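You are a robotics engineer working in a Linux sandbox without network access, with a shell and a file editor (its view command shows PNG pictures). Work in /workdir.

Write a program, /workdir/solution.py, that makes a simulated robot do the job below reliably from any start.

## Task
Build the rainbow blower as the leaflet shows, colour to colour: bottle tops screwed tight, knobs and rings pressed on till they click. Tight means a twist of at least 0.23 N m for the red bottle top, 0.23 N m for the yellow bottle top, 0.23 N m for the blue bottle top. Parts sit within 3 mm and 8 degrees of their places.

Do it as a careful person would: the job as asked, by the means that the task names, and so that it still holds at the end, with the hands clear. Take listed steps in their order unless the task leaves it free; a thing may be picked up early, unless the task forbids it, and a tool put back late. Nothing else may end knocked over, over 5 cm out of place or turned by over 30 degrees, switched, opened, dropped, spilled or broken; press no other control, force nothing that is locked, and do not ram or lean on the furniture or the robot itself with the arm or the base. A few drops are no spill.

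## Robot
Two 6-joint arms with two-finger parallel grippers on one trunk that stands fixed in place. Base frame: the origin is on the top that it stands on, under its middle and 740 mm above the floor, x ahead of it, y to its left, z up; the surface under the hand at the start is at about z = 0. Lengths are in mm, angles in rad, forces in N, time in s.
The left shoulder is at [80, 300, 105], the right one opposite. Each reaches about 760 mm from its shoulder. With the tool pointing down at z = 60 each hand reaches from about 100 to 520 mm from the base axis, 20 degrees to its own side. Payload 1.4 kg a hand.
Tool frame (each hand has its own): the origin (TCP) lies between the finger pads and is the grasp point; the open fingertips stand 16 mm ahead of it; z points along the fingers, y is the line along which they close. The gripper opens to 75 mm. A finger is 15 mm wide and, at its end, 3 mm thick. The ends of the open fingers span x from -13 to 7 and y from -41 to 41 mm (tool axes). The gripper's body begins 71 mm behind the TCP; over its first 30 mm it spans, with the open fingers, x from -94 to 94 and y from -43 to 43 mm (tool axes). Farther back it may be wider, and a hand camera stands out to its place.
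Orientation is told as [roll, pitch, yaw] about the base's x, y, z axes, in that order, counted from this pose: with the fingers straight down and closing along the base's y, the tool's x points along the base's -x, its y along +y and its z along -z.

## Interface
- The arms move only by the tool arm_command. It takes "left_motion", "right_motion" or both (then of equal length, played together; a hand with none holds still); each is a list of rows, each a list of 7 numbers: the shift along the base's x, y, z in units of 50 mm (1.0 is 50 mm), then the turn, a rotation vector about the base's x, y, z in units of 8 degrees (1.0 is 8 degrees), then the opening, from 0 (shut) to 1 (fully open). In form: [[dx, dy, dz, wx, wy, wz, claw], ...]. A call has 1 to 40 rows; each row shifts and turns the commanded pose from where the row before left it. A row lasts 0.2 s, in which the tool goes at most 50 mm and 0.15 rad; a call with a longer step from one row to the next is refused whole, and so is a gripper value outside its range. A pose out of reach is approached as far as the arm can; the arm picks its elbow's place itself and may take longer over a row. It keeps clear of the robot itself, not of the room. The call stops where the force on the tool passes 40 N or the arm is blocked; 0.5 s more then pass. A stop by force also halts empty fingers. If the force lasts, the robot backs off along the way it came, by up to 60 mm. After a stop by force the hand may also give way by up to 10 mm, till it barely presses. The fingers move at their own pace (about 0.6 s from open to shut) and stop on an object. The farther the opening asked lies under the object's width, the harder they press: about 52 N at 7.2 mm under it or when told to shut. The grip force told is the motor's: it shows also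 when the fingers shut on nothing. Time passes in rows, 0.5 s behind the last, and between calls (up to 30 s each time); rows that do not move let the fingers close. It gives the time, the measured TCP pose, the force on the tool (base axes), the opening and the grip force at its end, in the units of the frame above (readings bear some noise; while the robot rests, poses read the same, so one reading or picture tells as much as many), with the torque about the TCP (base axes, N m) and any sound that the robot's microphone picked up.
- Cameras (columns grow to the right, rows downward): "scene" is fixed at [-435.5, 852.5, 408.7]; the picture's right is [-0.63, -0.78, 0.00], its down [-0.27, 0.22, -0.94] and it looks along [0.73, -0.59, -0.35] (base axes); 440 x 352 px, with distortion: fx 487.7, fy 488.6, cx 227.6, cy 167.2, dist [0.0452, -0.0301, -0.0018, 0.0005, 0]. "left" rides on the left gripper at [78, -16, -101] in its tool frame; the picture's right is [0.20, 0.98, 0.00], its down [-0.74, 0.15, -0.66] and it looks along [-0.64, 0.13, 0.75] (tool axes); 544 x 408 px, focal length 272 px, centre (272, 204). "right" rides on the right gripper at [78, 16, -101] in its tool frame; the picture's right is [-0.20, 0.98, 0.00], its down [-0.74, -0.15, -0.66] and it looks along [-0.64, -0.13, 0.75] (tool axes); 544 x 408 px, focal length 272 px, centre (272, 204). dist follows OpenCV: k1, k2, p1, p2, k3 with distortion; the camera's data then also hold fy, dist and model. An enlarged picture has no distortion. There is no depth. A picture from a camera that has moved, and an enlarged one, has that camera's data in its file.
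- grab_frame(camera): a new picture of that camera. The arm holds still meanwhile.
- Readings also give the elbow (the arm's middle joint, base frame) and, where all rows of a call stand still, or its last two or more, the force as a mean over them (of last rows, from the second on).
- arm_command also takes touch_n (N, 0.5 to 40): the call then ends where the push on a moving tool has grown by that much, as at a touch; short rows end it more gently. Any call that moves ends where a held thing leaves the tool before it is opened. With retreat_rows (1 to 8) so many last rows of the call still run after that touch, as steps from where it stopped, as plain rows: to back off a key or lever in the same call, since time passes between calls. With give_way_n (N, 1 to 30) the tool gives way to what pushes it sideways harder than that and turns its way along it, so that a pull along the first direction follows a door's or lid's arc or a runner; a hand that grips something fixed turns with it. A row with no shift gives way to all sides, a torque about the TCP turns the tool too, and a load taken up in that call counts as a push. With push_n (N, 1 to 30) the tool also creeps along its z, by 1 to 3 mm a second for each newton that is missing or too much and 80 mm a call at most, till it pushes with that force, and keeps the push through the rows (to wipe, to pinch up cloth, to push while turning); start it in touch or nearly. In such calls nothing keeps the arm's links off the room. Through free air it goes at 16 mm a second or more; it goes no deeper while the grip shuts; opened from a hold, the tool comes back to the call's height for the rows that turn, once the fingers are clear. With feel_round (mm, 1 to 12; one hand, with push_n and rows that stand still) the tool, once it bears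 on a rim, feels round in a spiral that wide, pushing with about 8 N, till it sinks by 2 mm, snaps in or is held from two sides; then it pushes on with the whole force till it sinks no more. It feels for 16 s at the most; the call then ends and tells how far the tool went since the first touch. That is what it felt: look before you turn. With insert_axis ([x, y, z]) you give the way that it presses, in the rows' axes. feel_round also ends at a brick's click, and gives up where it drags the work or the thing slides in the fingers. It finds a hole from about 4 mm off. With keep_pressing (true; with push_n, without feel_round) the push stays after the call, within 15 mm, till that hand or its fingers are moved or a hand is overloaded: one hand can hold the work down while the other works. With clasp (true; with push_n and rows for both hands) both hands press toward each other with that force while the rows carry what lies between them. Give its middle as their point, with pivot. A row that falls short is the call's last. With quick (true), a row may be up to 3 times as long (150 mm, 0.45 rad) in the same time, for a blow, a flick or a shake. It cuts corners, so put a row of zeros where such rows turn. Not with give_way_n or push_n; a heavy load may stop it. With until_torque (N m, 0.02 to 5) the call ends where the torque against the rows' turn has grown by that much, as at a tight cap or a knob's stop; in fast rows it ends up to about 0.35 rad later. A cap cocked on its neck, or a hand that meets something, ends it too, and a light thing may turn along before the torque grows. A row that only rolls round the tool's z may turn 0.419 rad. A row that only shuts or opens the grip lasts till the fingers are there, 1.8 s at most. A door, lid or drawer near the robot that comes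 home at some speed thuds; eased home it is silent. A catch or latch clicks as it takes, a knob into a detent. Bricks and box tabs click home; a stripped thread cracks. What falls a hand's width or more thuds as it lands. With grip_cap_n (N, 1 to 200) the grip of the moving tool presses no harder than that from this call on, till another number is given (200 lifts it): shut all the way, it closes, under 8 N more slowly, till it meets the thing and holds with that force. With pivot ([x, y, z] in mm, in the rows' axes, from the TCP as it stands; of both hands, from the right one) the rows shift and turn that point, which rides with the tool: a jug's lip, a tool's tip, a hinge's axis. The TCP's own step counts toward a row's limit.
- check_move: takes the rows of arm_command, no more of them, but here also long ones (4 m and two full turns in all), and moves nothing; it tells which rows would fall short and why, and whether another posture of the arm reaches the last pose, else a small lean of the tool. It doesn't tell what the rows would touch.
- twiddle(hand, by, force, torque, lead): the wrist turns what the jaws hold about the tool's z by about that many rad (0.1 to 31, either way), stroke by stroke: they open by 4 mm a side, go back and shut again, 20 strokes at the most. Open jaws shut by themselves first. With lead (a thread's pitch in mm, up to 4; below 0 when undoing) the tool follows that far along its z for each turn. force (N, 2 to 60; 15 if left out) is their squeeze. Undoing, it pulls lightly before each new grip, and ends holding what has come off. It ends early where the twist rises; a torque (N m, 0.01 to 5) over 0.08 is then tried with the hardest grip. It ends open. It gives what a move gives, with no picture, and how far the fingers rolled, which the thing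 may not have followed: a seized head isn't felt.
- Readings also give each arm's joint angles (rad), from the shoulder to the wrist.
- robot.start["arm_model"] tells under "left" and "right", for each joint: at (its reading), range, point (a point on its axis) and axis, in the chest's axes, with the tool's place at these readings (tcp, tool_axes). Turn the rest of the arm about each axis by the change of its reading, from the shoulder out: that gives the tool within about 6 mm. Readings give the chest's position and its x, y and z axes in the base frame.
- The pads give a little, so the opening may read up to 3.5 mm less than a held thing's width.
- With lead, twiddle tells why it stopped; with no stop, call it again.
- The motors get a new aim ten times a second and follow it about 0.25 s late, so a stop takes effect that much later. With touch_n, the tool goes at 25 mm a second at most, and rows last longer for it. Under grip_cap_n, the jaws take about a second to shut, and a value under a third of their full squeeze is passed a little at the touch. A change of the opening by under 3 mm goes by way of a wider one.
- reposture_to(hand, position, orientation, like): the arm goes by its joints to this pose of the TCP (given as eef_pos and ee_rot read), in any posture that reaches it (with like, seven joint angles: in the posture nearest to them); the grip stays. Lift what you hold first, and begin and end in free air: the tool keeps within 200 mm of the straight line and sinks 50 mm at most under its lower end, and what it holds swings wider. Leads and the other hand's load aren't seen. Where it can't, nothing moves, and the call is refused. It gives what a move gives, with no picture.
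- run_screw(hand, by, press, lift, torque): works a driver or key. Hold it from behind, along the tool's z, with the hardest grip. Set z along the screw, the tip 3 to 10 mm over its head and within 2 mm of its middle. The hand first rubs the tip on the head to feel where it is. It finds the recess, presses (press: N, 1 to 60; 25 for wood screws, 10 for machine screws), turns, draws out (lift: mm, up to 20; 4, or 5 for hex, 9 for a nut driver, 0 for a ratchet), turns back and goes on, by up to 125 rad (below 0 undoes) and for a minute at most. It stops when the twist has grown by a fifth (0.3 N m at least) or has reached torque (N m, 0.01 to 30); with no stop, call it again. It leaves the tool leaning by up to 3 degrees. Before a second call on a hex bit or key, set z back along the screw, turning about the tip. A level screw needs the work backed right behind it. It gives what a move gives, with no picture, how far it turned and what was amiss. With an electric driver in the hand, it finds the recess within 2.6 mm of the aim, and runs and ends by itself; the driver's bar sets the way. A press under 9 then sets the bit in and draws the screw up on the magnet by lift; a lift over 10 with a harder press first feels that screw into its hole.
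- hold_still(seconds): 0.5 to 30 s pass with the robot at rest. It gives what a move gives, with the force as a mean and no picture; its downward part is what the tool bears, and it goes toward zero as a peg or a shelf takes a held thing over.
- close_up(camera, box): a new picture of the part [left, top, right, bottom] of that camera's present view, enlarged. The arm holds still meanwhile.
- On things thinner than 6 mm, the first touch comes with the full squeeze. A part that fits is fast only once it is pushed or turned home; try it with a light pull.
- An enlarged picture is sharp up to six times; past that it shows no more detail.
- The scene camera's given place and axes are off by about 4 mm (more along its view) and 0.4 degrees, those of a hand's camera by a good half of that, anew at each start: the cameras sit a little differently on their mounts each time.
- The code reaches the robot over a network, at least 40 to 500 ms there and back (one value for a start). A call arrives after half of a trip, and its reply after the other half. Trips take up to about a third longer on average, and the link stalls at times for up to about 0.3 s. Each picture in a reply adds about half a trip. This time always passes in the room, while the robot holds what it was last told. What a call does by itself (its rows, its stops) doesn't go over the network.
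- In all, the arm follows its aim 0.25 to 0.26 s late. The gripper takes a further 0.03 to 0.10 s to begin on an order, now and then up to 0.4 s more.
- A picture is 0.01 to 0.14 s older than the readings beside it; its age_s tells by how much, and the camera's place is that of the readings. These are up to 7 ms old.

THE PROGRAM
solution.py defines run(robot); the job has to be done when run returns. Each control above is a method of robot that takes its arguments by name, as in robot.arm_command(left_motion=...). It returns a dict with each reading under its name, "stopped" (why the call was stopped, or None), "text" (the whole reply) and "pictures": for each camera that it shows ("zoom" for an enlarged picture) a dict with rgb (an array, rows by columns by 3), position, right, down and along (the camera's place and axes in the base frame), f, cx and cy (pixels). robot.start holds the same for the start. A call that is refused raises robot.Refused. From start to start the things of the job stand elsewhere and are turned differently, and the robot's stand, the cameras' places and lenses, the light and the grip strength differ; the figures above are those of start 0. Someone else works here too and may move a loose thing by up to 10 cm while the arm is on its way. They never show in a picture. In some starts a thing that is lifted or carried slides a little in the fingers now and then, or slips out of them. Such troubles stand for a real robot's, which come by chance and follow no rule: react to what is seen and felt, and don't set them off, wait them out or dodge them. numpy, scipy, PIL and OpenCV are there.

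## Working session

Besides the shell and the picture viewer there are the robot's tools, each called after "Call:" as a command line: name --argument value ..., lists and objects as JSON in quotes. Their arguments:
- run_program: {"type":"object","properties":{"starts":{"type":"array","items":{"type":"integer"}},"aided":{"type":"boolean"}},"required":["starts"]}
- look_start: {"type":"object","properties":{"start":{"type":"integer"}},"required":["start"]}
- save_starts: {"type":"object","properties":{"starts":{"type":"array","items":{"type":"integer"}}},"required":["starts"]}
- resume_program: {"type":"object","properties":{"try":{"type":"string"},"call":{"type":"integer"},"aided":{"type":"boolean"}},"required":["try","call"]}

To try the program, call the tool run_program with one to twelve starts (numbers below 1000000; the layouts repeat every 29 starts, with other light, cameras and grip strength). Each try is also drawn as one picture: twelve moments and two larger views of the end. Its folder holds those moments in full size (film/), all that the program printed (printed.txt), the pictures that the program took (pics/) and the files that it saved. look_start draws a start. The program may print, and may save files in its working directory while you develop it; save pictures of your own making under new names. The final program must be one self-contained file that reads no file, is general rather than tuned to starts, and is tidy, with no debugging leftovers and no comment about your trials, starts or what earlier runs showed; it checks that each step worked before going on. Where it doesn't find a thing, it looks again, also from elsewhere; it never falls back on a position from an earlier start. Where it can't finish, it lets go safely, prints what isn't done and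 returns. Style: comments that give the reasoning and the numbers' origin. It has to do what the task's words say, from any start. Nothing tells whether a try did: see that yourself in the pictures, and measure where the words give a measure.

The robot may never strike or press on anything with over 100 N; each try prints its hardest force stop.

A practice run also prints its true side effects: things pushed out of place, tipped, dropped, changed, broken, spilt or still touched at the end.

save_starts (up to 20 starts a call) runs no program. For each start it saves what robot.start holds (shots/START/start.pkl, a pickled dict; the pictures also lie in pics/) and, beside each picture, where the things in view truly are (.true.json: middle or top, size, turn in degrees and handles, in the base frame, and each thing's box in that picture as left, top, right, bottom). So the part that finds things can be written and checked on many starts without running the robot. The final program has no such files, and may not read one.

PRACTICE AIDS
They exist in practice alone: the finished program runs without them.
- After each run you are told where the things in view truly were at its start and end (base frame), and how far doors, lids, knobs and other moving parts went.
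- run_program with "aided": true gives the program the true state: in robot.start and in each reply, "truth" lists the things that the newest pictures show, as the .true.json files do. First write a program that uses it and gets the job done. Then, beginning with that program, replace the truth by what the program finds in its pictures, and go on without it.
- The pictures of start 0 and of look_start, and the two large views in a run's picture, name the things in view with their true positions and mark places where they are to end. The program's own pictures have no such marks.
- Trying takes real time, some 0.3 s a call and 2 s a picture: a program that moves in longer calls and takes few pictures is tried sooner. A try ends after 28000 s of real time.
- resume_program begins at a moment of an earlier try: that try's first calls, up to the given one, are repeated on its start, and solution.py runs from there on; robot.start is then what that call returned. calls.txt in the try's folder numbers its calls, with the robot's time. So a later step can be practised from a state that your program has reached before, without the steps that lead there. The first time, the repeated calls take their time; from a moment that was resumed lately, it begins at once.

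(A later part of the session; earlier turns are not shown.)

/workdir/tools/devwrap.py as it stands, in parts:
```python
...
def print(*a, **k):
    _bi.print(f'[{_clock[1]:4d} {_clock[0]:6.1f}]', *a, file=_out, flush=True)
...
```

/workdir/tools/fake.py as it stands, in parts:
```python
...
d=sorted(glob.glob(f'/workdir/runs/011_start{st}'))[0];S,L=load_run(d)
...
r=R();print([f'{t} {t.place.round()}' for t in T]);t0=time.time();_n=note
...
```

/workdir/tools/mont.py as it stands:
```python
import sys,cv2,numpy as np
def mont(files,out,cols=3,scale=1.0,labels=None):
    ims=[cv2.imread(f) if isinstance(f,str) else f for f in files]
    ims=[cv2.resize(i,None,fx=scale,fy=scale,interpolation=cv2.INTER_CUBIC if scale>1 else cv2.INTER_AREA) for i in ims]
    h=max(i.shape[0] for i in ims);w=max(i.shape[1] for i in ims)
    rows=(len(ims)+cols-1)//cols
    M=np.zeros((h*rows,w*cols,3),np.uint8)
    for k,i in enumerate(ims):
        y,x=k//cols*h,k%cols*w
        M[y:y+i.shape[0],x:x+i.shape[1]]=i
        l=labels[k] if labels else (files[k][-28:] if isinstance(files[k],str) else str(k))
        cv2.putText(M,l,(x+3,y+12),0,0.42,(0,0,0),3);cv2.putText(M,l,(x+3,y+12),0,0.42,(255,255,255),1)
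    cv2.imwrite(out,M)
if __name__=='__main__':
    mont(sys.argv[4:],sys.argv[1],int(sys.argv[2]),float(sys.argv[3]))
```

```bash
cd /workdir && sed -n 1,300p src/70_build.py
```

```text
# ---------------------------------------------------------------------------------------------
# Building
# ---------------------------------------------------------------------------------------------

# Viewpoints: swing, wrist's reach and height, lean, roll. They keep the fingertips 140 mm up, and
# vary every joint so that its error can be told from the others'.
VIEWPOINTS = [(0, 410, 350, 20, 0), (0, 380, 335, 8, 50), (0, 290, 330, 0, 105), (-50, 290, 330, 0, 100),
              (-50, 410, 350, 18, 45), (-50, 340, 325, 0, -10), (-50, 300, 330, 0, -100),
              (-10, 280, 330, 0, -100), (-20, 380, 355, 12, -45), PARKED]
OUTER_VIEWPOINTS = [(35, 340, 325, 0, 10), (45, 260, 330, 0, 80), PARKED]

PINCH = np.array([-1., 0., -12.])          # a held part's axis runs through this point of the hand
# Angles between the fingers and a part's axis. From -5 to -65 degrees the camera would look along
# that axis and see too little of its side.
LEANS = np.array([0, 8, 15, 22, 30, 38]) * DEG
TUMBLED_LEANS = np.array([-105, -90, -75, 0, 15, 30, 38, 45, 55, 75, 90, 105]) * DEG
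# Fingertips' height above the part's foot (so that they clear its seat), the width between the
# pads, the opening on the way down and for letting go, and the squeeze in N.
Grip = namedtuple('Grip', 'tips width opening release squeeze')
GRIPS = {'knob': Grip(5., 23.5, 42., 34., 40.), 'valve': Grip(17.5, 14., 36., 21., 25.),
         'bottle': Grip(56., 52.8, 73., 73., 40.), 'pad': Grip(5., 52., 70., 64., 20.),
         'ring': Grip(6., 60., 75., 74., 40.)}
# Height of a part's foot over the box's top where it clears everything (a bottle top's neck passes
# over the valve's stem), where it meets its seat's rim, where it rests once it is in, and where it
# is home; and the most push that it gets there, in N.
Seat = namedtuple('Seat', 'clear rim rest home push')
SEATS = {'knob': Seat(12., 12., 0., 0., 20.), 'valve': Seat(14., 14., 0., 0., 4.),
         'bottle': Seat(28., 14., 9., 3., 5.), 'pad': Seat(87., 87., 81., 81., 4.),
         'ring': Seat(94., 94., 77., 77., 20.)}
CLICKING = ('knob', 'ring')
HOVER = 35.
# How far a guess may be off, in shift and turn: for a part on the table, one that has tumbled,
# one in the fingers, and one in its seat.
STANDING, TUMBLED = [5, 5, 2, 0.01, 0.01, 0.01], [5, 5, 4, 0.1, 0.1, 0.1]
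HELD, SEATED = [3, 3, 3, 0.05, 0.05, 0.05], [1.5, 1.5, 3, 0.05, 0.05, 0.05]
# Ways in which a part can slide in the fingers, the least first: across the camera's line of
# sight (along it the fit follows by itself), and round the line between the pads.
SLIDES = [shift(*PINCH + way * np.array([0.8, 0, 0.6])) @ about(Y, turn * DEG) @ shift(*-PINCH)
          for way, turn in sorted(((way, turn) for way in (0, -4, 4, -8, 8) for turn in (0, -12, 12, -24, 24)),
                                  key=lambda slide: np.hypot(slide[0], slide[1] / 3))]
SCREW_PUSH = 13.                           # N; its friction keeps the light box from turning along
TIGHT = 0.46                               # N m: twice what is asked, as friction adds up to 0.15
THREAD, PITCH = 720 * DEG, 3.              # a bottle top's turn from rest to home, and mm per turn


def grasp_for(kind, lean):
    """The part's pose in the hand frame, when the fingers lean that much from its axis."""
    lowest_corner = 4 * np.cos(lean) + 6 * abs(np.sin(lean))          # of the fingertip, under PINCH
    return shift(*PINCH) @ about(Y, lean) @ shift(z=-GRIPS[kind].tips - lowest_corner)


def seat_for(kind, colour, height):
    return on_box('spindle' if kind == 'knob' else 'socket', colour) @ shift(z=height)


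def stood_at(pose, seat):
    """The pose moved onto the seat's origin and axis, without a turn about that axis."""
    return make_pose(with_axis(pose, seat[:3, Z])[:3, :3], seat[:3, 3])


def is_upright(part):
    return tilt(part.pose) < 10 * DEG


# A way to take a part: what it costs, with which arm, the part's pose in the hand, the hand's pose,
# and where the part has to be put down on its way (None if it can go straight to its seat).
Move = namedtuple('Move', 'cost arm grasp hand relay', defaults=(None,) * 4)


def cheapest(moves):
    return min(moves, key=lambda move: move.cost, default=Move(np.inf))


class Builder:
    def __init__(self, robot):
        self.robot = robot
        self.world = World(robot)
        self.planner = Planner(self.world)
        self.turned = dict.fromkeys(COLOURS, 0.)       # how far each bottle top is screwed in

    # ----- Looking -----

    def visit(self, arm, stops, aside=0):
        views = []
        for swing, *rest in stops:
            arm.travel([viewpoint(arm, swing + aside, *rest)])
            views.append(self.world.look(arm))
        return views

    def survey(self):
        """Maps the table from above, and calibrates the arms on the way."""
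        world = self.world
        for arm in world.arms:
            views = [View(arm, self.robot.start['pictures'][arm.side]), *self.visit(arm, VIEWPOINTS)]
            find_mount(arm, views)
            note('mount', arm.side, arm.mount[:3, 3] - arm.told_mount[:3, 3])
            for view in views:
                view.locate()
            world.views += views
        rough = ((40, 60), (12, 20))
        try:
            world.map_parts(rough)
        except Trouble:
            for arm in world.arms:
                world.views += self.visit(arm, VIEWPOINTS, aside=15)
            world.map_parts(rough)
        world.map_furniture()
        for arm, side in zip(world.arms, world.sides[::-1]):
            if abs(side) > 640:            # the outer viewpoints need that much table
                world.views += self.visit(arm, OUTER_VIEWPOINTS)
        world.map_parts(((6, 12),))
        world.map_furniture()
        world.suspect_strays()
        note('map', len(world.parts), [f'{p} {p.place.round()}' for p in world.parts])

    def peek(self, arms, points, weights):
        """A view from where one of the arms sees these points best; None if there is little to see."""
        gain, joints, arm = max(((*self.planner.lookout(arm, points, weights), arm) for arm in arms),
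                                key=lambda lookout: lookout[0])
        note('peek', arm.side, gain, joints)
        if gain < 1.5:
            return None
        self.go(arm, arm.pose_at(joints))
        return self.world.look(arm)

    def search(self):
        """Looks over the table for missing parts, the likeliest places first."""
        world = self.world
        for _ in range(14):
            view = world.missing() and self.peek(world.arms, world.cells, world.unsure)
            if not view:
                break
            world.unsure *= 1 - 0.8 * view.clearness(world.cells)
            world.sight_box(view)
            world.follow_moves(view)
            world.find_missing(view)

    def box_in(self, view):
        """The box's pose in a view. If it isn't there, it is looked for from above."""
        pose = self.world.sight_box(view)
        if pose is not None:
            return pose
        self.rise(view.arm, 50)
        around = apply(self.world.box.pose, np.mgrid[-150:151:50, -110:71:45, 32:33].reshape(3, -1).T)
        weights = np.ones(len(around))
        for _ in range(3):
            view = self.peek([view.arm], around, weights)
            if view is None or self.world.sight_box(view, afresh=True) is not None:
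                break
            weights *= 1 - 0.7 * view.clearness(around)
        raise Trouble('the air box was not where it had been')

    def check_grasp(self, arm, view):
        """Measures how the part lies in the fingers; it may have slid."""
        guesses = [view.hand_pose @ slide @ arm.grasp for slide in SLIDES]
        seen = self.world.sight(view, arm.held, guesses, HELD)
        if seen is not None:
            arm.grasp = inverse(view.hand_pose) @ seen
        return seen is not None

    # ----- Choosing -----

    def puts(self, arm, part, grasp, goal, joining):
        """Rates the hand poses that have the part at the goal."""
        seat = SEATS[part.kind]
        lift = seat.clear - seat.rest + 20 if joining else HOVER
        if joining and part.kind == 'bottle':
            return self.planner.strokes(arm, goal, grasp, (part,), lift)[:2]
        return self.planner.stances(arm, goal, grasp, GRIPS[part.kind].release, (part,), lift)

    def takes(self, part):
        """Each arm's best way to take the part with each lean."""
        moves = []
        for arm in self.world.arms:
            for lean in LEANS if is_upright(part) else TUMBLED_LEANS:
                grasp = grasp_for(part.kind, lean)
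                hands, cost = self.planner.stances(arm, part.pose, grasp, GRIPS[part.kind].opening, (part,), HOVER)
                cost += 6 * (np.arccos(hands[:, Z, Z].clip(-1, 1)) - 12 * DEG) ** 2
                moves.append(Move(cost.min(), arm, grasp, hands[cost.argmin()]))
        return [move for move in moves if np.isfinite(move.cost)]

    def bring(self, part, takes, goal, joining):
        """The take with which the part gets to the goal most cheaply."""
        return cheapest(take._replace(cost=take.cost + self.puts(take.arm, part, take.grasp, goal, joining)[1].min())
                        for take in takes if not joining or tilt(take.grasp) < 47 * DEG)

    def way(self, part, seat, relays):
        """The first move of a good way to the seat, with the part put down that often at most.

        It is put down upright, for the other arm or a better grasp; one that has tumbled may also
        be laid down pointing another way, from which the wrist can stand it up."""
        takes, there = self.takes(part), part.pose
        best = self.bring(part, takes, seat, True)
        if not relays or not takes:
            return best
        spots = self.planner.spots(part, (seat[:3, 3] + [330, 0, 0]) * [0.5, 0.2, 0], 5)
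        rests = [shift(*spot) for spot in spots]
        if tilt(there) > 60 * DEG:
            rests += [part.lying(90 * DEG, towards, spot) for spot in spots[:3] for towards in TURNS[::6]]
        for rest in rests:
            move = self.bring(part, takes, rest, False)
            if move.cost < best.cost:
                part.pose = rest
                cost = move.cost + 2 + self.way(part, seat, relays - 1).cost
                part.pose = there
                best = cheapest([best, move._replace(cost=cost, relay=rest)])
            if best.relay is not None and best.cost < 6 + 9 * relays:
                break
        return best

    def choose(self, kind, colour):
        """Which part to take for that place, and how."""
        parts = [part for part in self.world.parts
                 if part.kind == kind and part.seat is None and part.colour in (colour, WHITE)]
        if not parts:
            self.world.unsure += 0.3       # so that the next search goes over everything again
            raise Trouble('it has not been found')
        seat = self.world.box.pose @ seat_for(kind, colour, SEATS[kind].rest)
        for relays in range(3):
            moves = {part: self.way(part, seat, relays) for part in parts}
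            part = min(parts, key=lambda part: moves[part].cost)
            if moves[part].cost < 13 + 17 * relays:       # an easy take and put cost about 5
                break
        move = moves[part]
        if not np.isfinite(move.cost):
            raise Trouble('neither arm can get it to its place')
        note('choose', move.cost, move.arm.side, round(tilt(move.grasp) / DEG), part.place, None if move.relay is None else move.relay[:3, 2:].T)
        return part, move

    # ----- Moving parts about -----

    def go(self, arm, pose):
        self.park(self.planner.other(arm))
        arm.travel(self.planner.route(arm, arm.joints_at(pose)))

    def park(self, arm):
        goal = viewpoint(arm, *PARKED)
        if abs(arm.read - goal).max() > 0.1:
            arm.travel(self.planner.route(arm, goal))

    def rise(self, arm, height):
        """Straight up by that much, or as far as the arm gets."""
        lifts = np.linspace(0, height, 8)[1:]
        within = joint_room(arm.joints_at(shift(z=lifts) @ arm.pose)) > 0.01
        if within[0] and height > 1:
            arm.glide(shift(z=lifts[np.cumprod(within).sum() - 1]) @ arm.pose, speed=90, rest=0)

    def grip(self, part, move):
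        """Closes the fingers on a part; False if it has been moved and needs a new plan."""
        world, arm, grip, planned = self.world, move.arm, GRIPS[part.kind], part.pose
        arm.claw = grip.opening / FULL_OPENING
        self.go(arm, shift(z=HOVER) @ move.hand)
        for lift, within in ((9, 3.), (0, 1.4)):
            view = world.look(arm)
            if part.seat is not None:
                self.box_in(view)
            elif lift:
                world.follow_moves(view)
            if norm(part.place - planned[:3, 3]) > 12:
                self.rise(arm, HOVER * (not lift))
                return False
            slid = part.at(part.pose)
            slide_onto(view, slid, view.near(part, world.things))
            seen = world.sight(view, part, [slid.pose, part.pose], STANDING if is_upright(part) else TUMBLED)
            if seen is None:
                world.lose(part)
                raise Trouble(f'the {part} is not where it was')
            change = gap(planned, seen)
            if norm(change[:3]) > 15 or norm(change[3:]) > 10 * DEG:
                part.pose = seen
                self.rise(arm, HOVER * (not lift))
                return False
            arm.settle(shift(z=lift) @ seen @ inverse(planned) @ move.hand, PINCH, within, within)
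        arm.grasp = inverse(arm.pose) @ seen
        arm.set_fingers(0, grip_cap_n=grip.squeeze)
        note('gripped', arm.opening, arm.grasp[:3, 3] - move.grasp[:3, 3])
        if abs(arm.opening - grip.width + 1) > 3.5:        # the pads give by about 1 mm
            width = arm.opening
            arm.set_fingers(grip.opening)
            world.lose(part)
            raise Trouble(f'the fingers closed to {width:.0f} mm, not on the {part}')
        arm.held = part
        arm.grasp = shift(y=-arm.grasp[Y, 3]) @ arm.grasp        # the pads have centred it
        return True

    def carry(self, arm, goal, joining):
        """Brings the held part to hover over the goal."""
        part, seat = arm.held, SEATS[arm.held.kind]
        hands, cost = self.puts(arm, part, arm.grasp, goal, joining)
        if not np.isfinite(cost.min()):
            raise Trouble(f'the {arm.side} arm can not bring the {part} there')
        self.go(arm, shift(z=seat.clear - seat.rest + 18 if joining else 25) @ hands[cost.argmin()])

    def lower(self, arm, seat, push):
        """Lowers the held part till it snaps or the hand feels that force; gives its height."""
        for _ in range(20):
            height = (inverse(seat) @ arm.pose @ arm.grasp)[Z, 3]
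            note('lower', (inverse(seat) @ arm.pose @ arm.grasp)[:3, 3], arm.force, arm.heard)
            if 'snap' in arm.heard or arm.force[Z] > push or height < -6:
                break
```

```bash
cd /workdir && sed -n 300,580p src/70_build.py; cat tools/devwrap.py
```

```text
                break
            arm.glide(shift(z=-4) @ arm.pose, speed=15, rest=2)
        return height

    def let_go(self, arm):
        """Takes the push off, opens the fingers and lifts them clear."""
        part = arm.held
        if arm.force[Z] > 4:
            arm.press(3 - arm.force[Z])
        part.pose, arm.held = arm.pose @ arm.grasp, None
        arm.set_fingers(GRIPS[part.kind].release)
        self.rise(arm, HOVER)

    def set_down(self, arm, rest):
        """Puts the held part on the table in that pose."""
        part = arm.held
        self.carry(arm, rest, False)
        view = self.world.look(arm)
        self.check_grasp(arm, view)
        self.world.follow_moves(view)
        aim = stood_at(arm.pose @ arm.grasp, shift(z=6) @ rest) @ inverse(arm.grasp)
        if self.planner.room(arm, arm.joints_at(aim)[None], arm.opening, loaded=True)[0] < -3:
            raise Trouble(f'there is no room for the {part} there')
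        arm.settle(aim, arm.grasp[:3, 3], 4, 3)
        arm.heard = ''
        self.lower(arm, shift(*rest[:3, 3]), max(arm.force[Z], 0) + 3)
        self.let_go(arm)
        part.pose = shift(*(part.place - rest[:3, 3])[:2]) @ rest

    def free_hands(self):
        """After a trouble: finds out what the hands still hold, puts that down and lifts them."""
        for arm in self.world.arms:
            part = arm.held
            if part:
                arm.set_fingers(0)
                part.pose = arm.pose @ arm.grasp
                if arm.opening < GRIPS[part.kind].width - 6:
                    note('dropped', str(part), part.place, arm.opening)
                    arm.held = None
                    self.world.lose(part)
                elif part.seat is not None:
                    self.let_go(arm)
                else:
                    self.rise(arm, 30 * (part.lowest < 130))
                    self.put_aside(arm)
            if arm.claw == 0:
                arm.set_fingers(GRIPS[part.kind].release if part else FULL_OPENING)
            if self.planner.room(arm, arm.read[None], arm.opening)[0] < 10:
                self.rise(arm, HOVER)

    def put_aside(self, arm):
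        """Sets the held part down nearby: upright if the arm can, else as it is held."""
        part = arm.held
        spots = self.planner.spots(part, part.place, 8)
        rests = [shift(*spot) for spot in spots]
        rests += [part.lying(90 * DEG, towards, spot) for spot in spots[:3] for towards in TURNS[::6]]
        for rest in rests:
            if self.puts(arm, part, arm.grasp, rest, False)[1].min() < 12:
                return self.set_down(arm, rest)
        raise Trouble(f'there is nowhere to put the {part}')

    # ----- Joining -----

    def line_up(self, arm, colour, height, within):
        """Measures part and seat in one picture, and brings the part that high over the seat.

        Gives the seat's pose, or None if either has moved so far that a new stance is needed."""
        part, view = arm.held, self.world.look(arm)
        if not self.check_grasp(arm, view):
            raise Trouble(f'the {part} has slid far in the fingers')
        seat = self.box_in(view) @ seat_for(part.kind, colour, 0)
        off = inverse(seat) @ arm.pose @ arm.grasp
        note('off', off[:3, 3], tilt(off) / DEG)
        aim = stood_at(arm.pose @ arm.grasp, seat @ shift(z=height)) @ inverse(arm.grasp)
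        down = arm.joints_at(shift(z=SEATS[part.kind].rest - height) @ aim)[None]
        if (norm(off[:2, 3]) > 20 or tilt(off) > 8 * DEG or joint_room(down)[0] < 0.01
                or self.planner.room(arm, down, arm.opening)[0] < -4):
            return None
        arm.settle(aim, arm.grasp[:3, 3], within, 2.5)
        return seat

    def join(self, arm, colour):
        """Puts the held part into its seat."""
        part, levels = arm.held, SEATS[arm.held.kind]
        inside, arm.heard = (levels.rim + levels.rest) / 2, ''
        for _ in range(4):
            self.carry(arm, self.world.box.pose @ seat_for(part.kind, colour, levels.rest), True)
            seat = self.line_up(arm, colour, levels.clear + 6, 1.5)
            seat = seat if seat is None else self.line_up(arm, colour, levels.rim + 3, 0.7)
            if seat is not None:
                height = self.lower(arm, seat, np.clip(arm.force[Z], 0, 2) + min(levels.push, 6.))
                if height > inside and 'snap' not in arm.heard:
                    # It stands on the rim, a millimetre or two off.
                    arm.play([], rest=2, push_n=8, feel_round=3, insert_axis=[0, 0, -1])
                    height = (inverse(seat) @ arm.pose @ arm.grasp)[Z, 3]
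                    note('felt', (inverse(seat) @ arm.pose @ arm.grasp)[:3, 3], arm.force, arm.heard, arm.reply['stopped'], arm.reply['text'][-300:])
                if height < inside or 'snap' in arm.heard:
                    part.seat = seat_for(part.kind, colour, levels.rest)
                    if part.kind == 'bottle':
                        self.turned[colour] = 0.
                    return
            self.rise(arm, BOX_TOP + levels.clear + 18 - (arm.pose @ arm.grasp)[Z, 3])
        raise Trouble(f'the {part} does not go into its seat')

    def drive_home(self, arm):
        """Presses or screws on the held part in its seat, lets go, and checks it."""
        part, levels = arm.held, SEATS[arm.held.kind]
        if part.kind == 'bottle':
            home = self.screw(arm)
        else:
            self.lower(arm, self.world.box.pose @ part.seat, levels.push)
            # A catch takes at about 5 N, so one that bears the full push in silence has taken before.
            home = part.kind not in CLICKING or 'snap' in arm.heard or arm.force[Z] > levels.push
        self.let_go(arm)
        self.world.move_box(self.world.box.pose)
        if home:
            self.confirm(arm, part)

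    def confirm(self, arm, part):
        """Looks whether a part that has been let go sits in its place."""
        view = self.world.look(arm)
        part.seat[Z, 3] = BOX_TOP + SEATS[part.kind].home
        seat = self.box_in(view) @ part.seat
        seen = self.world.sight(view, part, [seat @ shift(z=height) for height in (0, 5, 10)], SEATED)
        if seen is None:
            self.world.lose(part)
            raise Trouble(f'the {part} is not seen in its place')
        off = inverse(seat) @ seen
        note('confirm', off[:3, 3], tilt(off) / DEG)
        if norm(off[:3, 3]) > 2.5 or tilt(off) > 6 * DEG:       # the task's limits, less the fit's doubt
            part.seat, part.pose = None, seen
            raise Trouble(f'the {part} sits {norm(off[:3, 3]):.0f} mm and {tilt(off) / DEG:.0f} degrees off')
        part.fast = True

    def screw(self, arm):
        """One clockwise stroke on the held bottle top, as far as the wrist gets; True if it is tight."""
        part, turned, tight = arm.held, self.turned, False
        colour = part.colour
        # Well past the thread's end without a twist, the box may be turning along: press harder,
        # and look again after a short stroke.
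        push = SCREW_PUSH + 8 * (turned[colour] > THREAD + 30 * DEG)
        end = max(THREAD + 35 * DEG, turned[colour] + 20 * DEG)
        arm.press(np.clip(push - arm.force[Z], 0, push))
        for _ in range(40):
            # Once seated, the twist grows by up to 0.15 N m a degree.
            near_end = turned[colour] > THREAD - 55 * DEG
            step = np.interp(arm.torque[Z], [0.15, 0.22, 0.35], [6, 3, 1.5]) * DEG if near_end else 30 * DEG
            # The hand can't know the thread's axis exactly, so it gives way to side loads (the arm
            # has about 3 N/mm and 60 N m/rad there), and keeps up its push.
            ease = np.r_[0.25 * arm.force[:2], np.clip(0.7 * (arm.force[Z] - push), -3, 3),
                         0.012 * arm.torque[:2], 0]
            poses = [nudge(arm.pose @ arm.grasp @ about(Z, -step * share) @ inverse(arm.grasp), ease * share)
                     for share in np.linspace(0, 1, 4 if near_end else 6)[1:]]
            path = arm.joints_at(np.array(poses))
            free = joint_room(path) > 0.04
            free[free] = self.planner.room(arm, path[free], FULL_OPENING, (part,)) > 2 if free.any() else []
            path = path[np.cumprod(free) > 0]
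            if not len(path) or turned[colour] > end:
                break
            before = arm.pose
            arm.follow(path, rest=3 if near_end else 2, until_torque=0.4)
            turned[colour] -= gap(before, arm.pose)[5]
            note('turn', round(turned[colour] / DEG), (arm.pose @ arm.grasp)[:3, 3] - self.world.box.pose[:3] @ part.seat[:, 3], arm.force, arm.torque, arm.reply['stopped'] or '')
            tight = arm.torque[Z] > TIGHT or bool(arm.reply['stopped'])
            if tight or not free.all():
                break
        levels = SEATS['bottle']
        part.seat[Z, 3] = BOX_TOP + max(levels.home, levels.rest - PITCH * turned[colour] / (2 * np.pi))
        if tight and turned[colour] < THREAD - 120 * DEG:
            raise Trouble(f'the {part} binds after {turned[colour] / DEG:.0f} degrees')
        return tight

    def regrip(self, part):
        """The best way to take a part in its seat: for a bottle top, that with the longest stroke."""
        moves = []
        for arm in self.world.arms:
            away = norm(arm.pose[:3, 3] - part.place) > 200
            for lean in LEANS[1:-1]:
                grasp = grasp_for(part.kind, lean)
                hands, cost = self.puts(arm, part, grasp, part.pose, True)
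                moves.append(Move(cost.min() + 6 * (lean - 15 * DEG) ** 2 + 0.7 * away, arm, grasp,
                                  hands[cost.argmin()]))
        move = cheapest(moves)
        if not np.isfinite(move.cost):
            raise Trouble(f'neither arm can get at the {part}')
        note('regrip', move.cost, move.arm.side, round(tilt(move.grasp) / DEG))
        return move

    # ----- The job -----

    def seated(self, kind, colour):
        """The part that is in that place, fast or not, or None."""
        levels, place = SEATS[kind], seat_for(kind, colour, 0)
        for part in self.world.parts:
            if part.kind == kind and part.colour in (colour, WHITE):
                off = inverse(place) @ (inverse(self.world.box.pose) @ part.pose if part.seat is None else part.seat)
                if norm(off[:2, 3]) < 5 and off[Z, 3] < (levels.rim + levels.rest) / 2 and tilt(off) < 8 * DEG:
                    part.seat = place @ shift(z=max(off[Z, 3], levels.home))
                    return part
        return None

    def is_done(self, kind, colour):
        part = self.seated(kind, colour)
        return part is not None and part.fast

    def advance(self, kind, colour):
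        """One more move towards having that part fast in that colour's place."""
        part = self.seated(kind, colour)
        part, move = (part, self.regrip(part)) if part else self.choose(kind, colour)
        if not self.grip(part, move):
            return
        move.arm.heard = ''
        if part.seat is None:
            self.rise(move.arm, 25)
            if move.relay is not None:
                return self.set_down(move.arm, move.relay)
            self.join(move.arm, colour)
        self.drive_home(move.arm)

    def fit(self, kind, colour):
        """Works at one part till it is fast, or four things have gone wrong."""
        note('STEP', kind, COLOUR_NAMES[colour])
        self.planner.shunned, troubles = [], 0
        for _ in range(16):                # a bottle top takes up to eight strokes
            if self.is_done(kind, colour) or troubles == 4:
                break
            try:
                if troubles:
                    self.free_hands()
                self.search()
                self.advance(kind, colour)
            except Trouble as trouble:
                print(f'TROUBLE {COLOUR_NAMES[colour]} {kind}: {trouble}')
                self.planner.shunned += self.planner.latest
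                troubles += 1

    def withdraw(self):
        """Leaves both hands empty and clear of everything."""
        for _ in range(3):
            try:
                self.free_hands()
                for arm in self.world.arms:
                    self.park(arm)
                return
            except Trouble as trouble:
                print(f'TROUBLE Withdrawing: {trouble}')
        for arm in self.world.arms:
            if arm.held:                   # no planned way is left: straight down, by feel
                arm.heard = ''
                self.lower(arm, np.eye(4), max(arm.force[Z], 0) + 4)
                self.let_go(arm)

    def build(self):
        """Goes through the leaflet's steps; a step that can't be finished is the last."""
        self.survey()
        for kind in KINDS:
            for colour in 2 * COLOURS:     # what fails gets a second turn, when there is more room
                if not self.is_done(kind, colour):
                    self.fit(kind, colour)
                    if not self.is_done(kind, colour):
                        self.withdraw()
            if not all(self.is_done(kind, colour) for colour in COLOURS):
                break
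        self.withdraw()


def run(robot):
    builder = Builder(robot)
    try:
        builder.build()
    except Trouble as trouble:
        print(f'TROUBLE Stopped: {trouble}')
    undone = [f'{COLOUR_NAMES[colour]} {kind}' for kind in KINDS for colour in COLOURS
              if not builder.is_done(kind, colour)]
    print('Not done: ' + ', '.join(undone) if undone else 'The blower is built.')


# ---- development only: log every call, and the program's prints, to files ----
import json as _json, time as _time, builtins as _bi, traceback as _tb
_log = None
_clock = [0., 0]
def print(*a, **k):
    _bi.print(f'[{_clock[1]:4d} {_clock[0]:6.1f}]', *a, file=_out, flush=True)
def _brief(): _bi.print(' | '.join(l[14:].strip().replace('TROUBLE ', '')[:70] for l in open('out.txt') if 'TROUBLE' in l or 'Not done' in l or 'is built' in l)[:300])
def note(*a):
    print('  .', *[np.round(x, 2).tolist() if isinstance(x, np.ndarray) else round(x, 2) if isinstance(x, float) else x for x in a])
class _Proxy:
    def __init__(s, r):
        s._r = r; s.start = r.start; s.Refused = r.Refused; s.truth = {}
        s._f = open('log.jsonl', 'w'); s.t0 = _time.time()
    def __getattr__(s, name):
        def call(**k):
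            if _clock[1] > 1300 or _time.time() - s.t0 > 3300: raise RuntimeError('dev budget')
            t = _time.time(); r = getattr(s._r, name)(**k); _clock[1] += 1
            _clock[0] = r.get('time_s', _clock[0])
            d = {a: b for a, b in r.items() if a not in ('pictures',)}
            d['pics'] = {c: {a: b for a, b in p.items() if a != 'rgb'} for c, p in (r.get('pictures') or {}).items()}
            for c, p in (r.get('pictures') or {}).items():
                cv2.imwrite(f'p{_clock[1]:04d}.png', np.ascontiguousarray(p['rgb'][..., ::-1]))
            d.update(call=name, n=_clock[1], real=_time.time() - t, args=k)
            s._f.write(_json.dumps(d, default=lambda o: o.tolist()) + '\n'); s._f.flush()
            if 'truth' in r: s.truth = r['truth']
            return r
        return call
_run = run
def run(robot):
    global _out
    _out = open('out.txt', 'w')
    import pickle
    pickle.dump(robot.start, open('start.pkl', 'wb'))
    t = _time.time(); c = _time.process_time()
    try:
        _run(_Proxy(robot))
    except Exception:
        print(_tb.format_exc()); _bi.print(_tb.format_exc()[-250:])
    _brief()
    _bi.print('real %.0f cpu %.0f sim %.0f calls %d' % (_time.time() - t, _time.process_time() - c, *_clock))
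```

```bash
cd /workdir && cat exp/selfc.py && python3 - <<'E'
import json,collections,re
R=[json.loads(l) for l in open('runs/017_start15/probe.jsonl')]
c=collections.Counter(re.sub(r'[\d.]+','#',r['t'])[:260] for r in R)
for k,v in c.most_common(12): print(v,k)
print(R[0])
E
cat tools/lib.py; cat tools/fake.py
```

```text
def run(robot):
    arm = Arm(robot, 'left'); rng = np.random.default_rng(1); n = 0
    f = open('probe.jsonl', 'w')
    while n < 700:
        r, a = rng.uniform(60, 200), rng.uniform(-100, 100) * DEG
        pose = shift(60 + r * np.cos(a), 300 + r * np.sin(a), rng.uniform(15, 80)) @ about(Z, rng.uniform(0, 6.3)) @ about(Y, -rng.uniform(-30, 45) * DEG)
        q = joints_for('left', np.array([pose, shift(z=60) @ pose]))
        if joint_room(q).min() < 0.05: continue
        op = rng.choice([36., 72.])
        c, rad = balls(arm, q[:1], op); own = len(rad) - sum(map(len, LINK_BALLS))
        d = (Solid(shift(60, 300, 75), (52, 75)).distance(c[0, :own]) - rad[:own]).min()
        if not -25 < d < 22: continue
        mid = np.linspace(arm.read, q[1], 8)
        P = hand_pose('left', np.vstack([mid, q[:1]]))
        rows = [s + [op / 75] for s in (gap(P[:-1], P[1:]) / np.repeat([ROW_SHIFT, ROW_TURN], 3)).tolist()]
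        t = robot._r.check_move(left_motion=rows)['text']; n += 1
        f.write(_json.dumps(dict(q=q[0].tolist(), op=op, d=d, t=t)) + '\n'); f.flush()
156 left hand would fall short: row #, # (row #: the arm would meet the robot's body; short by # mm and # rad; no clear posture reaches the last pose from here)
147 every row is in reach
89 left hand would fall short: row # (row #: the arm would meet the robot's body; short by # mm and # rad; no clear posture reaches the last pose from here)
64 left hand would fall short: row # (row #: the arm would meet the robot's body; short by # mm and # rad; no clear posture reaches the last pose from here; it does with the tool turned by [-#, #, #] rad about the base axes)
47 left hand would fall short: row # (row #: the arm would meet the robot's body; short by # mm and # rad; no clear posture reaches the last pose from here; it does with the tool turned by [-#, #, -#] rad about the base axes)
43 left hand would fall short: row # (row #: the arm would meet the robot's body; short by # mm and # rad; no clear posture reaches the last pose from here; it does with the tool turned by [#, #, #] rad about the base axes)
27 left hand would fall short: row #, # (row #: the arm would meet the robot's body; short by # mm and # rad; no clear posture reaches the last pose from here; it does with the tool turned by [-#, #, #] rad about the base axes)
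25 left hand would fall short: row #, # (row #: the arm would meet the robot's body; short by # mm and # rad; no clear posture reaches the last pose from here; it does with the tool turned by [#, #, #] rad about the base axes)
24 left hand would fall short: row #, # (row #: the arm would meet the robot's body; short by # mm and # rad; no clear posture reaches the last pose from here; it does with the tool turned by [-#, #, -#] rad about the base axes)
16 left hand would fall short: row # (row #: the arm would meet the robot's body; short by # mm and # rad; no clear posture reaches the last pose from here; it does with the tool turned by [#, #, -#] rad about the base axes)
11 left hand would fall short: row # (row #: the arm would meet the robot's body; short by # mm and # rad; no clear posture reaches the last pose from here; it does with the tool turned by [-#, -#, -#] rad about the base axes)
10 left hand would fall short: row #, #, # (row #: the arm would meet the robot's body; short by # mm and # rad; no clear posture reaches the last pose from here)
{'q': [1.083490150259237, -0.5218995755945226, 2.636398106670395, 1.0479154119890723, 0.11352687236708167, -1.3890007389094494], 'op': 72.0, 'd': 13.014889306968698, 't': "left hand would fall short: row 8 (row 8: the arm would meet the robot's body; short by 51.0 mm and 0.0 rad; no clear posture reaches the last pose from here)"}
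import glob,json,pickle,sys
sys.path.insert(0,'/workdir/tools')
exec(compile(''.join(open(f).read() for f in sorted(glob.glob('/workdir/src/*.py'))),'/tmp/all.py','exec'))
open('/tmp/all.py','w').write(''.join(open(f).read() for f in sorted(glob.glob('/workdir/src/*.py'))))
from mont import mont
np.set_printoptions(precision=2,suppress=True,linewidth=170)
def note(*a): print('  .', *[np.round(x, 2).tolist() if isinstance(x, np.ndarray) else round(x, 2) if isinstance(x, float) else x for x in a])
class Fake:
    def __init__(s,start): s.start=start
def load_run(d):
    L=[json.loads(l) for l in open(d+'/log.jsonl')]
    return pickle.load(open(d+'/start.pkl','rb')),L
def picture(d,r):
    p=dict(list(r['pics'].values())[0]);p['rgb']=cv2.imread(f"{d}/p{r['n']:04d}.png")[...,::-1];return p
KIND={'tap knob':'knob','check valve':'valve','bottle top':'bottle','terry pad':'pad','clamp ring':'ring'}
def truth_things(T):
    out=[]
    for t in T:
        n=t['name'];c=np.array(t['centre'])
        if n=='air box':
            out.append(Thing('box',None,shift(c[0],c[1],0)@about(Z,t['yaw']*DEG)@shift(-10,22,0)));continue
        for k,v in KIND.items():
            if n.endswith(k):
                th=Thing(v,COLOUR_NAMES.index(n.split()[0]) if v!='valve' else WHITE,shift(c[0],c[1],t['foot_top_z'][0]));th.t=t;out.append(th)
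    return out
def all_truth(s,L):
    T={}
    for r in [s]+L:
        for t in r.get('truth') or []: T[(t['name'],tuple(t['centre']))]=t
    return list(T.values())
def draw(view,things,k=1,others=None):
    im=cv2.resize(np.uint8(np.clip(view.rgb[...,::-1],0,255)),None,fx=k,fy=k,interpolation=cv2.INTER_CUBIC)
    cv2.drawContours(im,cv2.findContours(cv2.resize(np.uint8(view.hand),None,fx=k,fy=k),cv2.RETR_LIST,cv2.CHAIN_APPROX_SIMPLE)[0],-1,(255,0,255),1)
    for t in things:
        P=outline(view,t,view.near(t,things if others is None else others))[0]
        for u in view.project(apply(t.pose,P)): cv2.circle(im,tuple(np.int32((u+.5)*k)),0 if k<2 else 1,(0,255,0),-1)
        if len(P): cv2.putText(im,t.kind,tuple(np.int32(view.project(t.place)*k)),0,.4,(255,255,255))
    return im
def replay(d):
    s,L=load_run(d);A={k:Arm(Fake(s),k) for k in FOOT};V=[];whole={}
    for r in L:
        if 'left_eef_pos' in r:
            for a in A.values(): a.take_readings(r)
        if r['call'] in('grab_frame','close_up'):
            side=r['args']['camera']
            v=View(A[side],picture(d,r),whole[side] if r['call']=='close_up' else None);v.n=r['n'];v.truth=r.get('truth');V.append(v)
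            if r['call']=='grab_frame': whole[side]=v
    return s,L,A,V
"""Crude offline stand-in for crash-testing the logic: python3 tools/fake.py START [drop-chance] [move-chance] [seed]"""
exec(open('/workdir/tools/lib.py').read())
import time,copy
from scipy.spatial.transform import Rotation as Ro
st=sys.argv[1];DROP=float(sys.argv[2]) if len(sys.argv)>2 else 0;MOVE=float(sys.argv[3]) if len(sys.argv)>3 else 0
rng=np.random.default_rng(int(sys.argv[4]) if len(sys.argv)>4 else 0)
d=sorted(glob.glob(f'/workdir/runs/011_start{st}'))[0];S,L=load_run(d)
T=[]
for t in truth_things(all_truth(S,L)):
    if hasattr(t,'t') and t.t['tilt']>5: t.pose=t.lying(t.t['tilt']*DEG,rng.uniform(0,6.3),np.r_[t.t['centre'][:2],0])
    if not any(u.kind==t.kind and norm(u.place-t.place)<9 for u in T): T.append(t)
BOX=[t for t in T if t.kind=='box'][0]
for t in T: t.turn=0;t.on=None
RGB={0:(200,45,40),1:(215,175,35),2:(45,85,165),3:(215,215,215),DULL:(65,62,68),UNSURE:(130,135,130)}
find_mount=lambda *a:None
class R:
    class Refused(Exception): pass
    def __init__(s):
        s.start=copy.deepcopy(S);s.A={k:Arm(s,k) for k in FOOT};s.n=0
        s.cmd={k:hand_pose(k,a.read) for k,a in s.A.items()};s.hand=dict(s.cmd);s.q={k:a.read for k,a in s.A.items()};s.open={k:75. for k in FOOT};s.held={k:None for k in FOOT};s.F={k:0 for k in FOOT};s.Tq={k:0 for k in FOOT}
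        for k in FOOT: s.start['pictures'][k]=s.render(k)
    def render(s,k,box=(0,0,544,408)):
        cam=s.hand[k]@s.A[k].told_mount;z=544/(box[2]-box[0]);f=272*z;c=(np.array([272,204])-box[:2])*z
        px=np.dstack(np.meshgrid(np.arange(544)+.5,np.arange(408)+.5));rays=np.dstack([(px-c)/f,np.ones((408,544))])@cam[:3,:3].T;eye=cam[:3,3]
        g=eye+rays*(-eye[2]/np.minimum(rays[...,2:],-1e-3));im=np.where(((g[...,0]>-30)&(g[...,0]<720)&(abs(g[...,1])<720))[...,None],(95,118,118),(90,70,60)).astype(np.float32);D=np.full((408,544),np.inf)
        for t in T:
            C=apply(inverse(cam)@t.pose,np.array([(x,y,h) for x in(-t.radius,t.radius) for y in(-t.radius,t.radius) for h in(0,t.tubes[:,5].max())]))
            if C[:,2].max()<10: continue
            u=C[:,:2]/np.maximum(C[:,2:],5)*f+c;lo=np.int32(np.clip(u.min(0),0,[544,408]));hi=np.int32(np.clip(u.max(0)+1,0,[544,408]));sl=np.s_[lo[1]:hi[1],lo[0]:hi[0]]
            if (hi<=lo).any(): continue
            q=t
            if t.kind=='bottle': q=t.at(t.pose);q.tubes=np.vstack([q.tubes,(0,0,*COLLAR,t.colour)]) if tilt(t.pose)>1 else q.tubes
            r,col=q.meet(eye,rays[sl].reshape(-1,3));r=r.reshape(D[sl].shape);col=col.reshape(r.shape);m=r<D[sl];D[sl][m]=r[m]
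            if t.kind=='valve': col[:]=3
            for cc,v in RGB.items(): im[sl][m&(col==cc)]=v
        return dict(rgb=np.uint8(cv2.GaussianBlur(im,(0,0),.7)),position=eye.tolist(),right=cam[:3,0].tolist(),down=cam[:3,1].tolist(),along=cam[:3,2].tolist(),f=f,cx=c[0],cy=c[1])
    def grab_frame(s,camera): s.n+=1;return dict(pictures={camera:s.render(camera)})
    def close_up(s,camera,box): s.n+=1;return dict(pictures={'zoom':s.render(camera,box)})
    def floor(s,t,pose):
        if t.on is not None: return BOX_TOP+SEATS[t.kind].rest-(min(t.turn,725)/120 if t.kind=='bottle' else 0)
        return -t.at(shift(z=-pose[2,3])@pose).lowest
    def arm_command(s,**kw):
        s.n+=1;k='left' if 'left_motion' in kw else 'right';stop=None;heard=None;rows=np.array(kw[k+'_motion']);assert 1<=len(rows)<=40
        for row in rows:
            assert norm(row[:3])<=1.0001 and norm(row[3:6])*8*DEG<=.1501,row
            old=s.hand[k];s.cmd[k]=nudge(s.cmd[k],row[:6]*np.repeat([50,8*DEG],3));qc=joints_for(k,s.cmd[k]);s.q[k]=np.clip(s.q[k],qc-FRICTION_LAG,qc+FRICTION_LAG);h=hand_pose(k,s.q[k]);t=s.held[k];s.F[k]=s.Tq[k]=0
            if t is None:
                s.open[k]=row[6]*75
                if row[6]==0:
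                    for u in T:
                        g=inverse(h)@u.pose
                        if u.kind!='box' and norm(apply(g,np.c_[np.zeros((9,2)),np.linspace(0,BULK[u.kind][1],9)])-PINCH).min()<7 and (u.on is None or not any(w.on==u.on and KINDS.index(w.kind)>KINDS.index(u.kind) for w in T if w.on)):
                            s.held[k]=u;s.g=shift(y=-g[1,3])@g;s.open[k]=GRIPS[u.kind].width-1
            elif row[6]>0: s.held[k]=None;s.open[k]=row[6]*75;t.pose=shift(z=s.floor(t,t.pose)-t.place[2])@t.pose
            else:
                p=h@s.g;t.on=None
                for c in COLOURS:
                    if norm((inverse(BOX.pose@seat_for(t.kind,c,0))@p)[:2,3])<2.5: t.on=(t.kind=='knob',c)
                pen=max(0,s.floor(t,p)-p[2,3]);h=shift(z=pen)@h;s.F[k]=.85*pen
                if t.on and pen>0:
                    if t.kind=='bottle': t.turn-=gap(old,h)[5]/DEG;s.Tq[k]=.05+max(0,t.turn-720)*.05
                    elif t.kind in CLICKING and s.F[k]>5 and not t.turn: t.turn=1;heard='snap'
                t.pose=h@s.g
                if norm(row[:3])>.3 and t.lowest>25 and t.on is None and rng.random()<DROP:
                    for _ in range(99):
                        pl=np.r_[t.place[:2]+rng.normal(0,35,2),0];b=abs(apply(inverse(BOX.pose),pl)-BOX_MIDDLE)
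                        if (b[0]>185 or b[1]>110) and all(norm((u.middle-pl)[:2])>80 for u in T if u is not t and u is not BOX): break
                    t.pose=t.lying({'bottle':90,'valve':rng.choice([0,104]),'knob':rng.choice([0,90])}.get(t.kind,0)*DEG,rng.uniform(0,6.3),pl);print('FAKE drop',t,t.place.round(),round(tilt(t.pose)/DEG))
                    s.held[k]=None;s.open[k]=0;stop=f'stopped in row 1 ({k} hand): the held thing left the tool';s.hand[k]=s.cmd[k]=h;break
            s.hand[k]=h
        if s.n>60 and len(rows)>8 and rng.random()<MOVE:
            t=min((u for u in T if u.on is None and u not in s.held.values() and (u.kind!='box' or rng.random()<.5)),key=lambda u:norm(u.place-s.hand[k][:3,3]))
            for _ in range(99):
                m=shift(*rng.uniform(-70,70,2));c=(m@t.pose)[:3,3];B=m@BOX.pose if t is BOX else BOX.pose;free=[u for u in T if u.kind!='box' and u.on is None]
                if all((abs(apply(inverse(B),c if u is t else u.place)-BOX_MIDDLE)[:2]>[165,90]).any() for u in free) and (t is BOX or all(norm((u.place-c)[:2])>70 for u in free if u is not t)) and 100<c[0]<540:
                    for u in [t]+[u for u in T if t is BOX and u.on]: u.pose=m@u.pose
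                    print('FAKE move',t,m[:2,3].round());break
        r=dict(stopped=stop,heard=heard,text='')
        for k in FOOT: r.update({k+'_eef_pos':s.hand[k][:3,3].tolist(),k+'_ee_rot':Ro.from_matrix(s.hand[k][:3,:3]).as_euler('xyz').tolist(),k+'_opening':s.open[k],k+'_force':[0,0,s.F[k]],k+'_torque':[0,0,s.Tq[k]]})
        return r
r=R();print([f'{t} {t.place.round()}' for t in T]);t0=time.time();_n=note
def note(*a):
    if a[0] not in('trim','settle','lower','turn','sight','box','off','gripped','map','mount'): _n(r.n,round(time.time()-t0),*a)
run(r);print(r.n,time.time()-t0)
```

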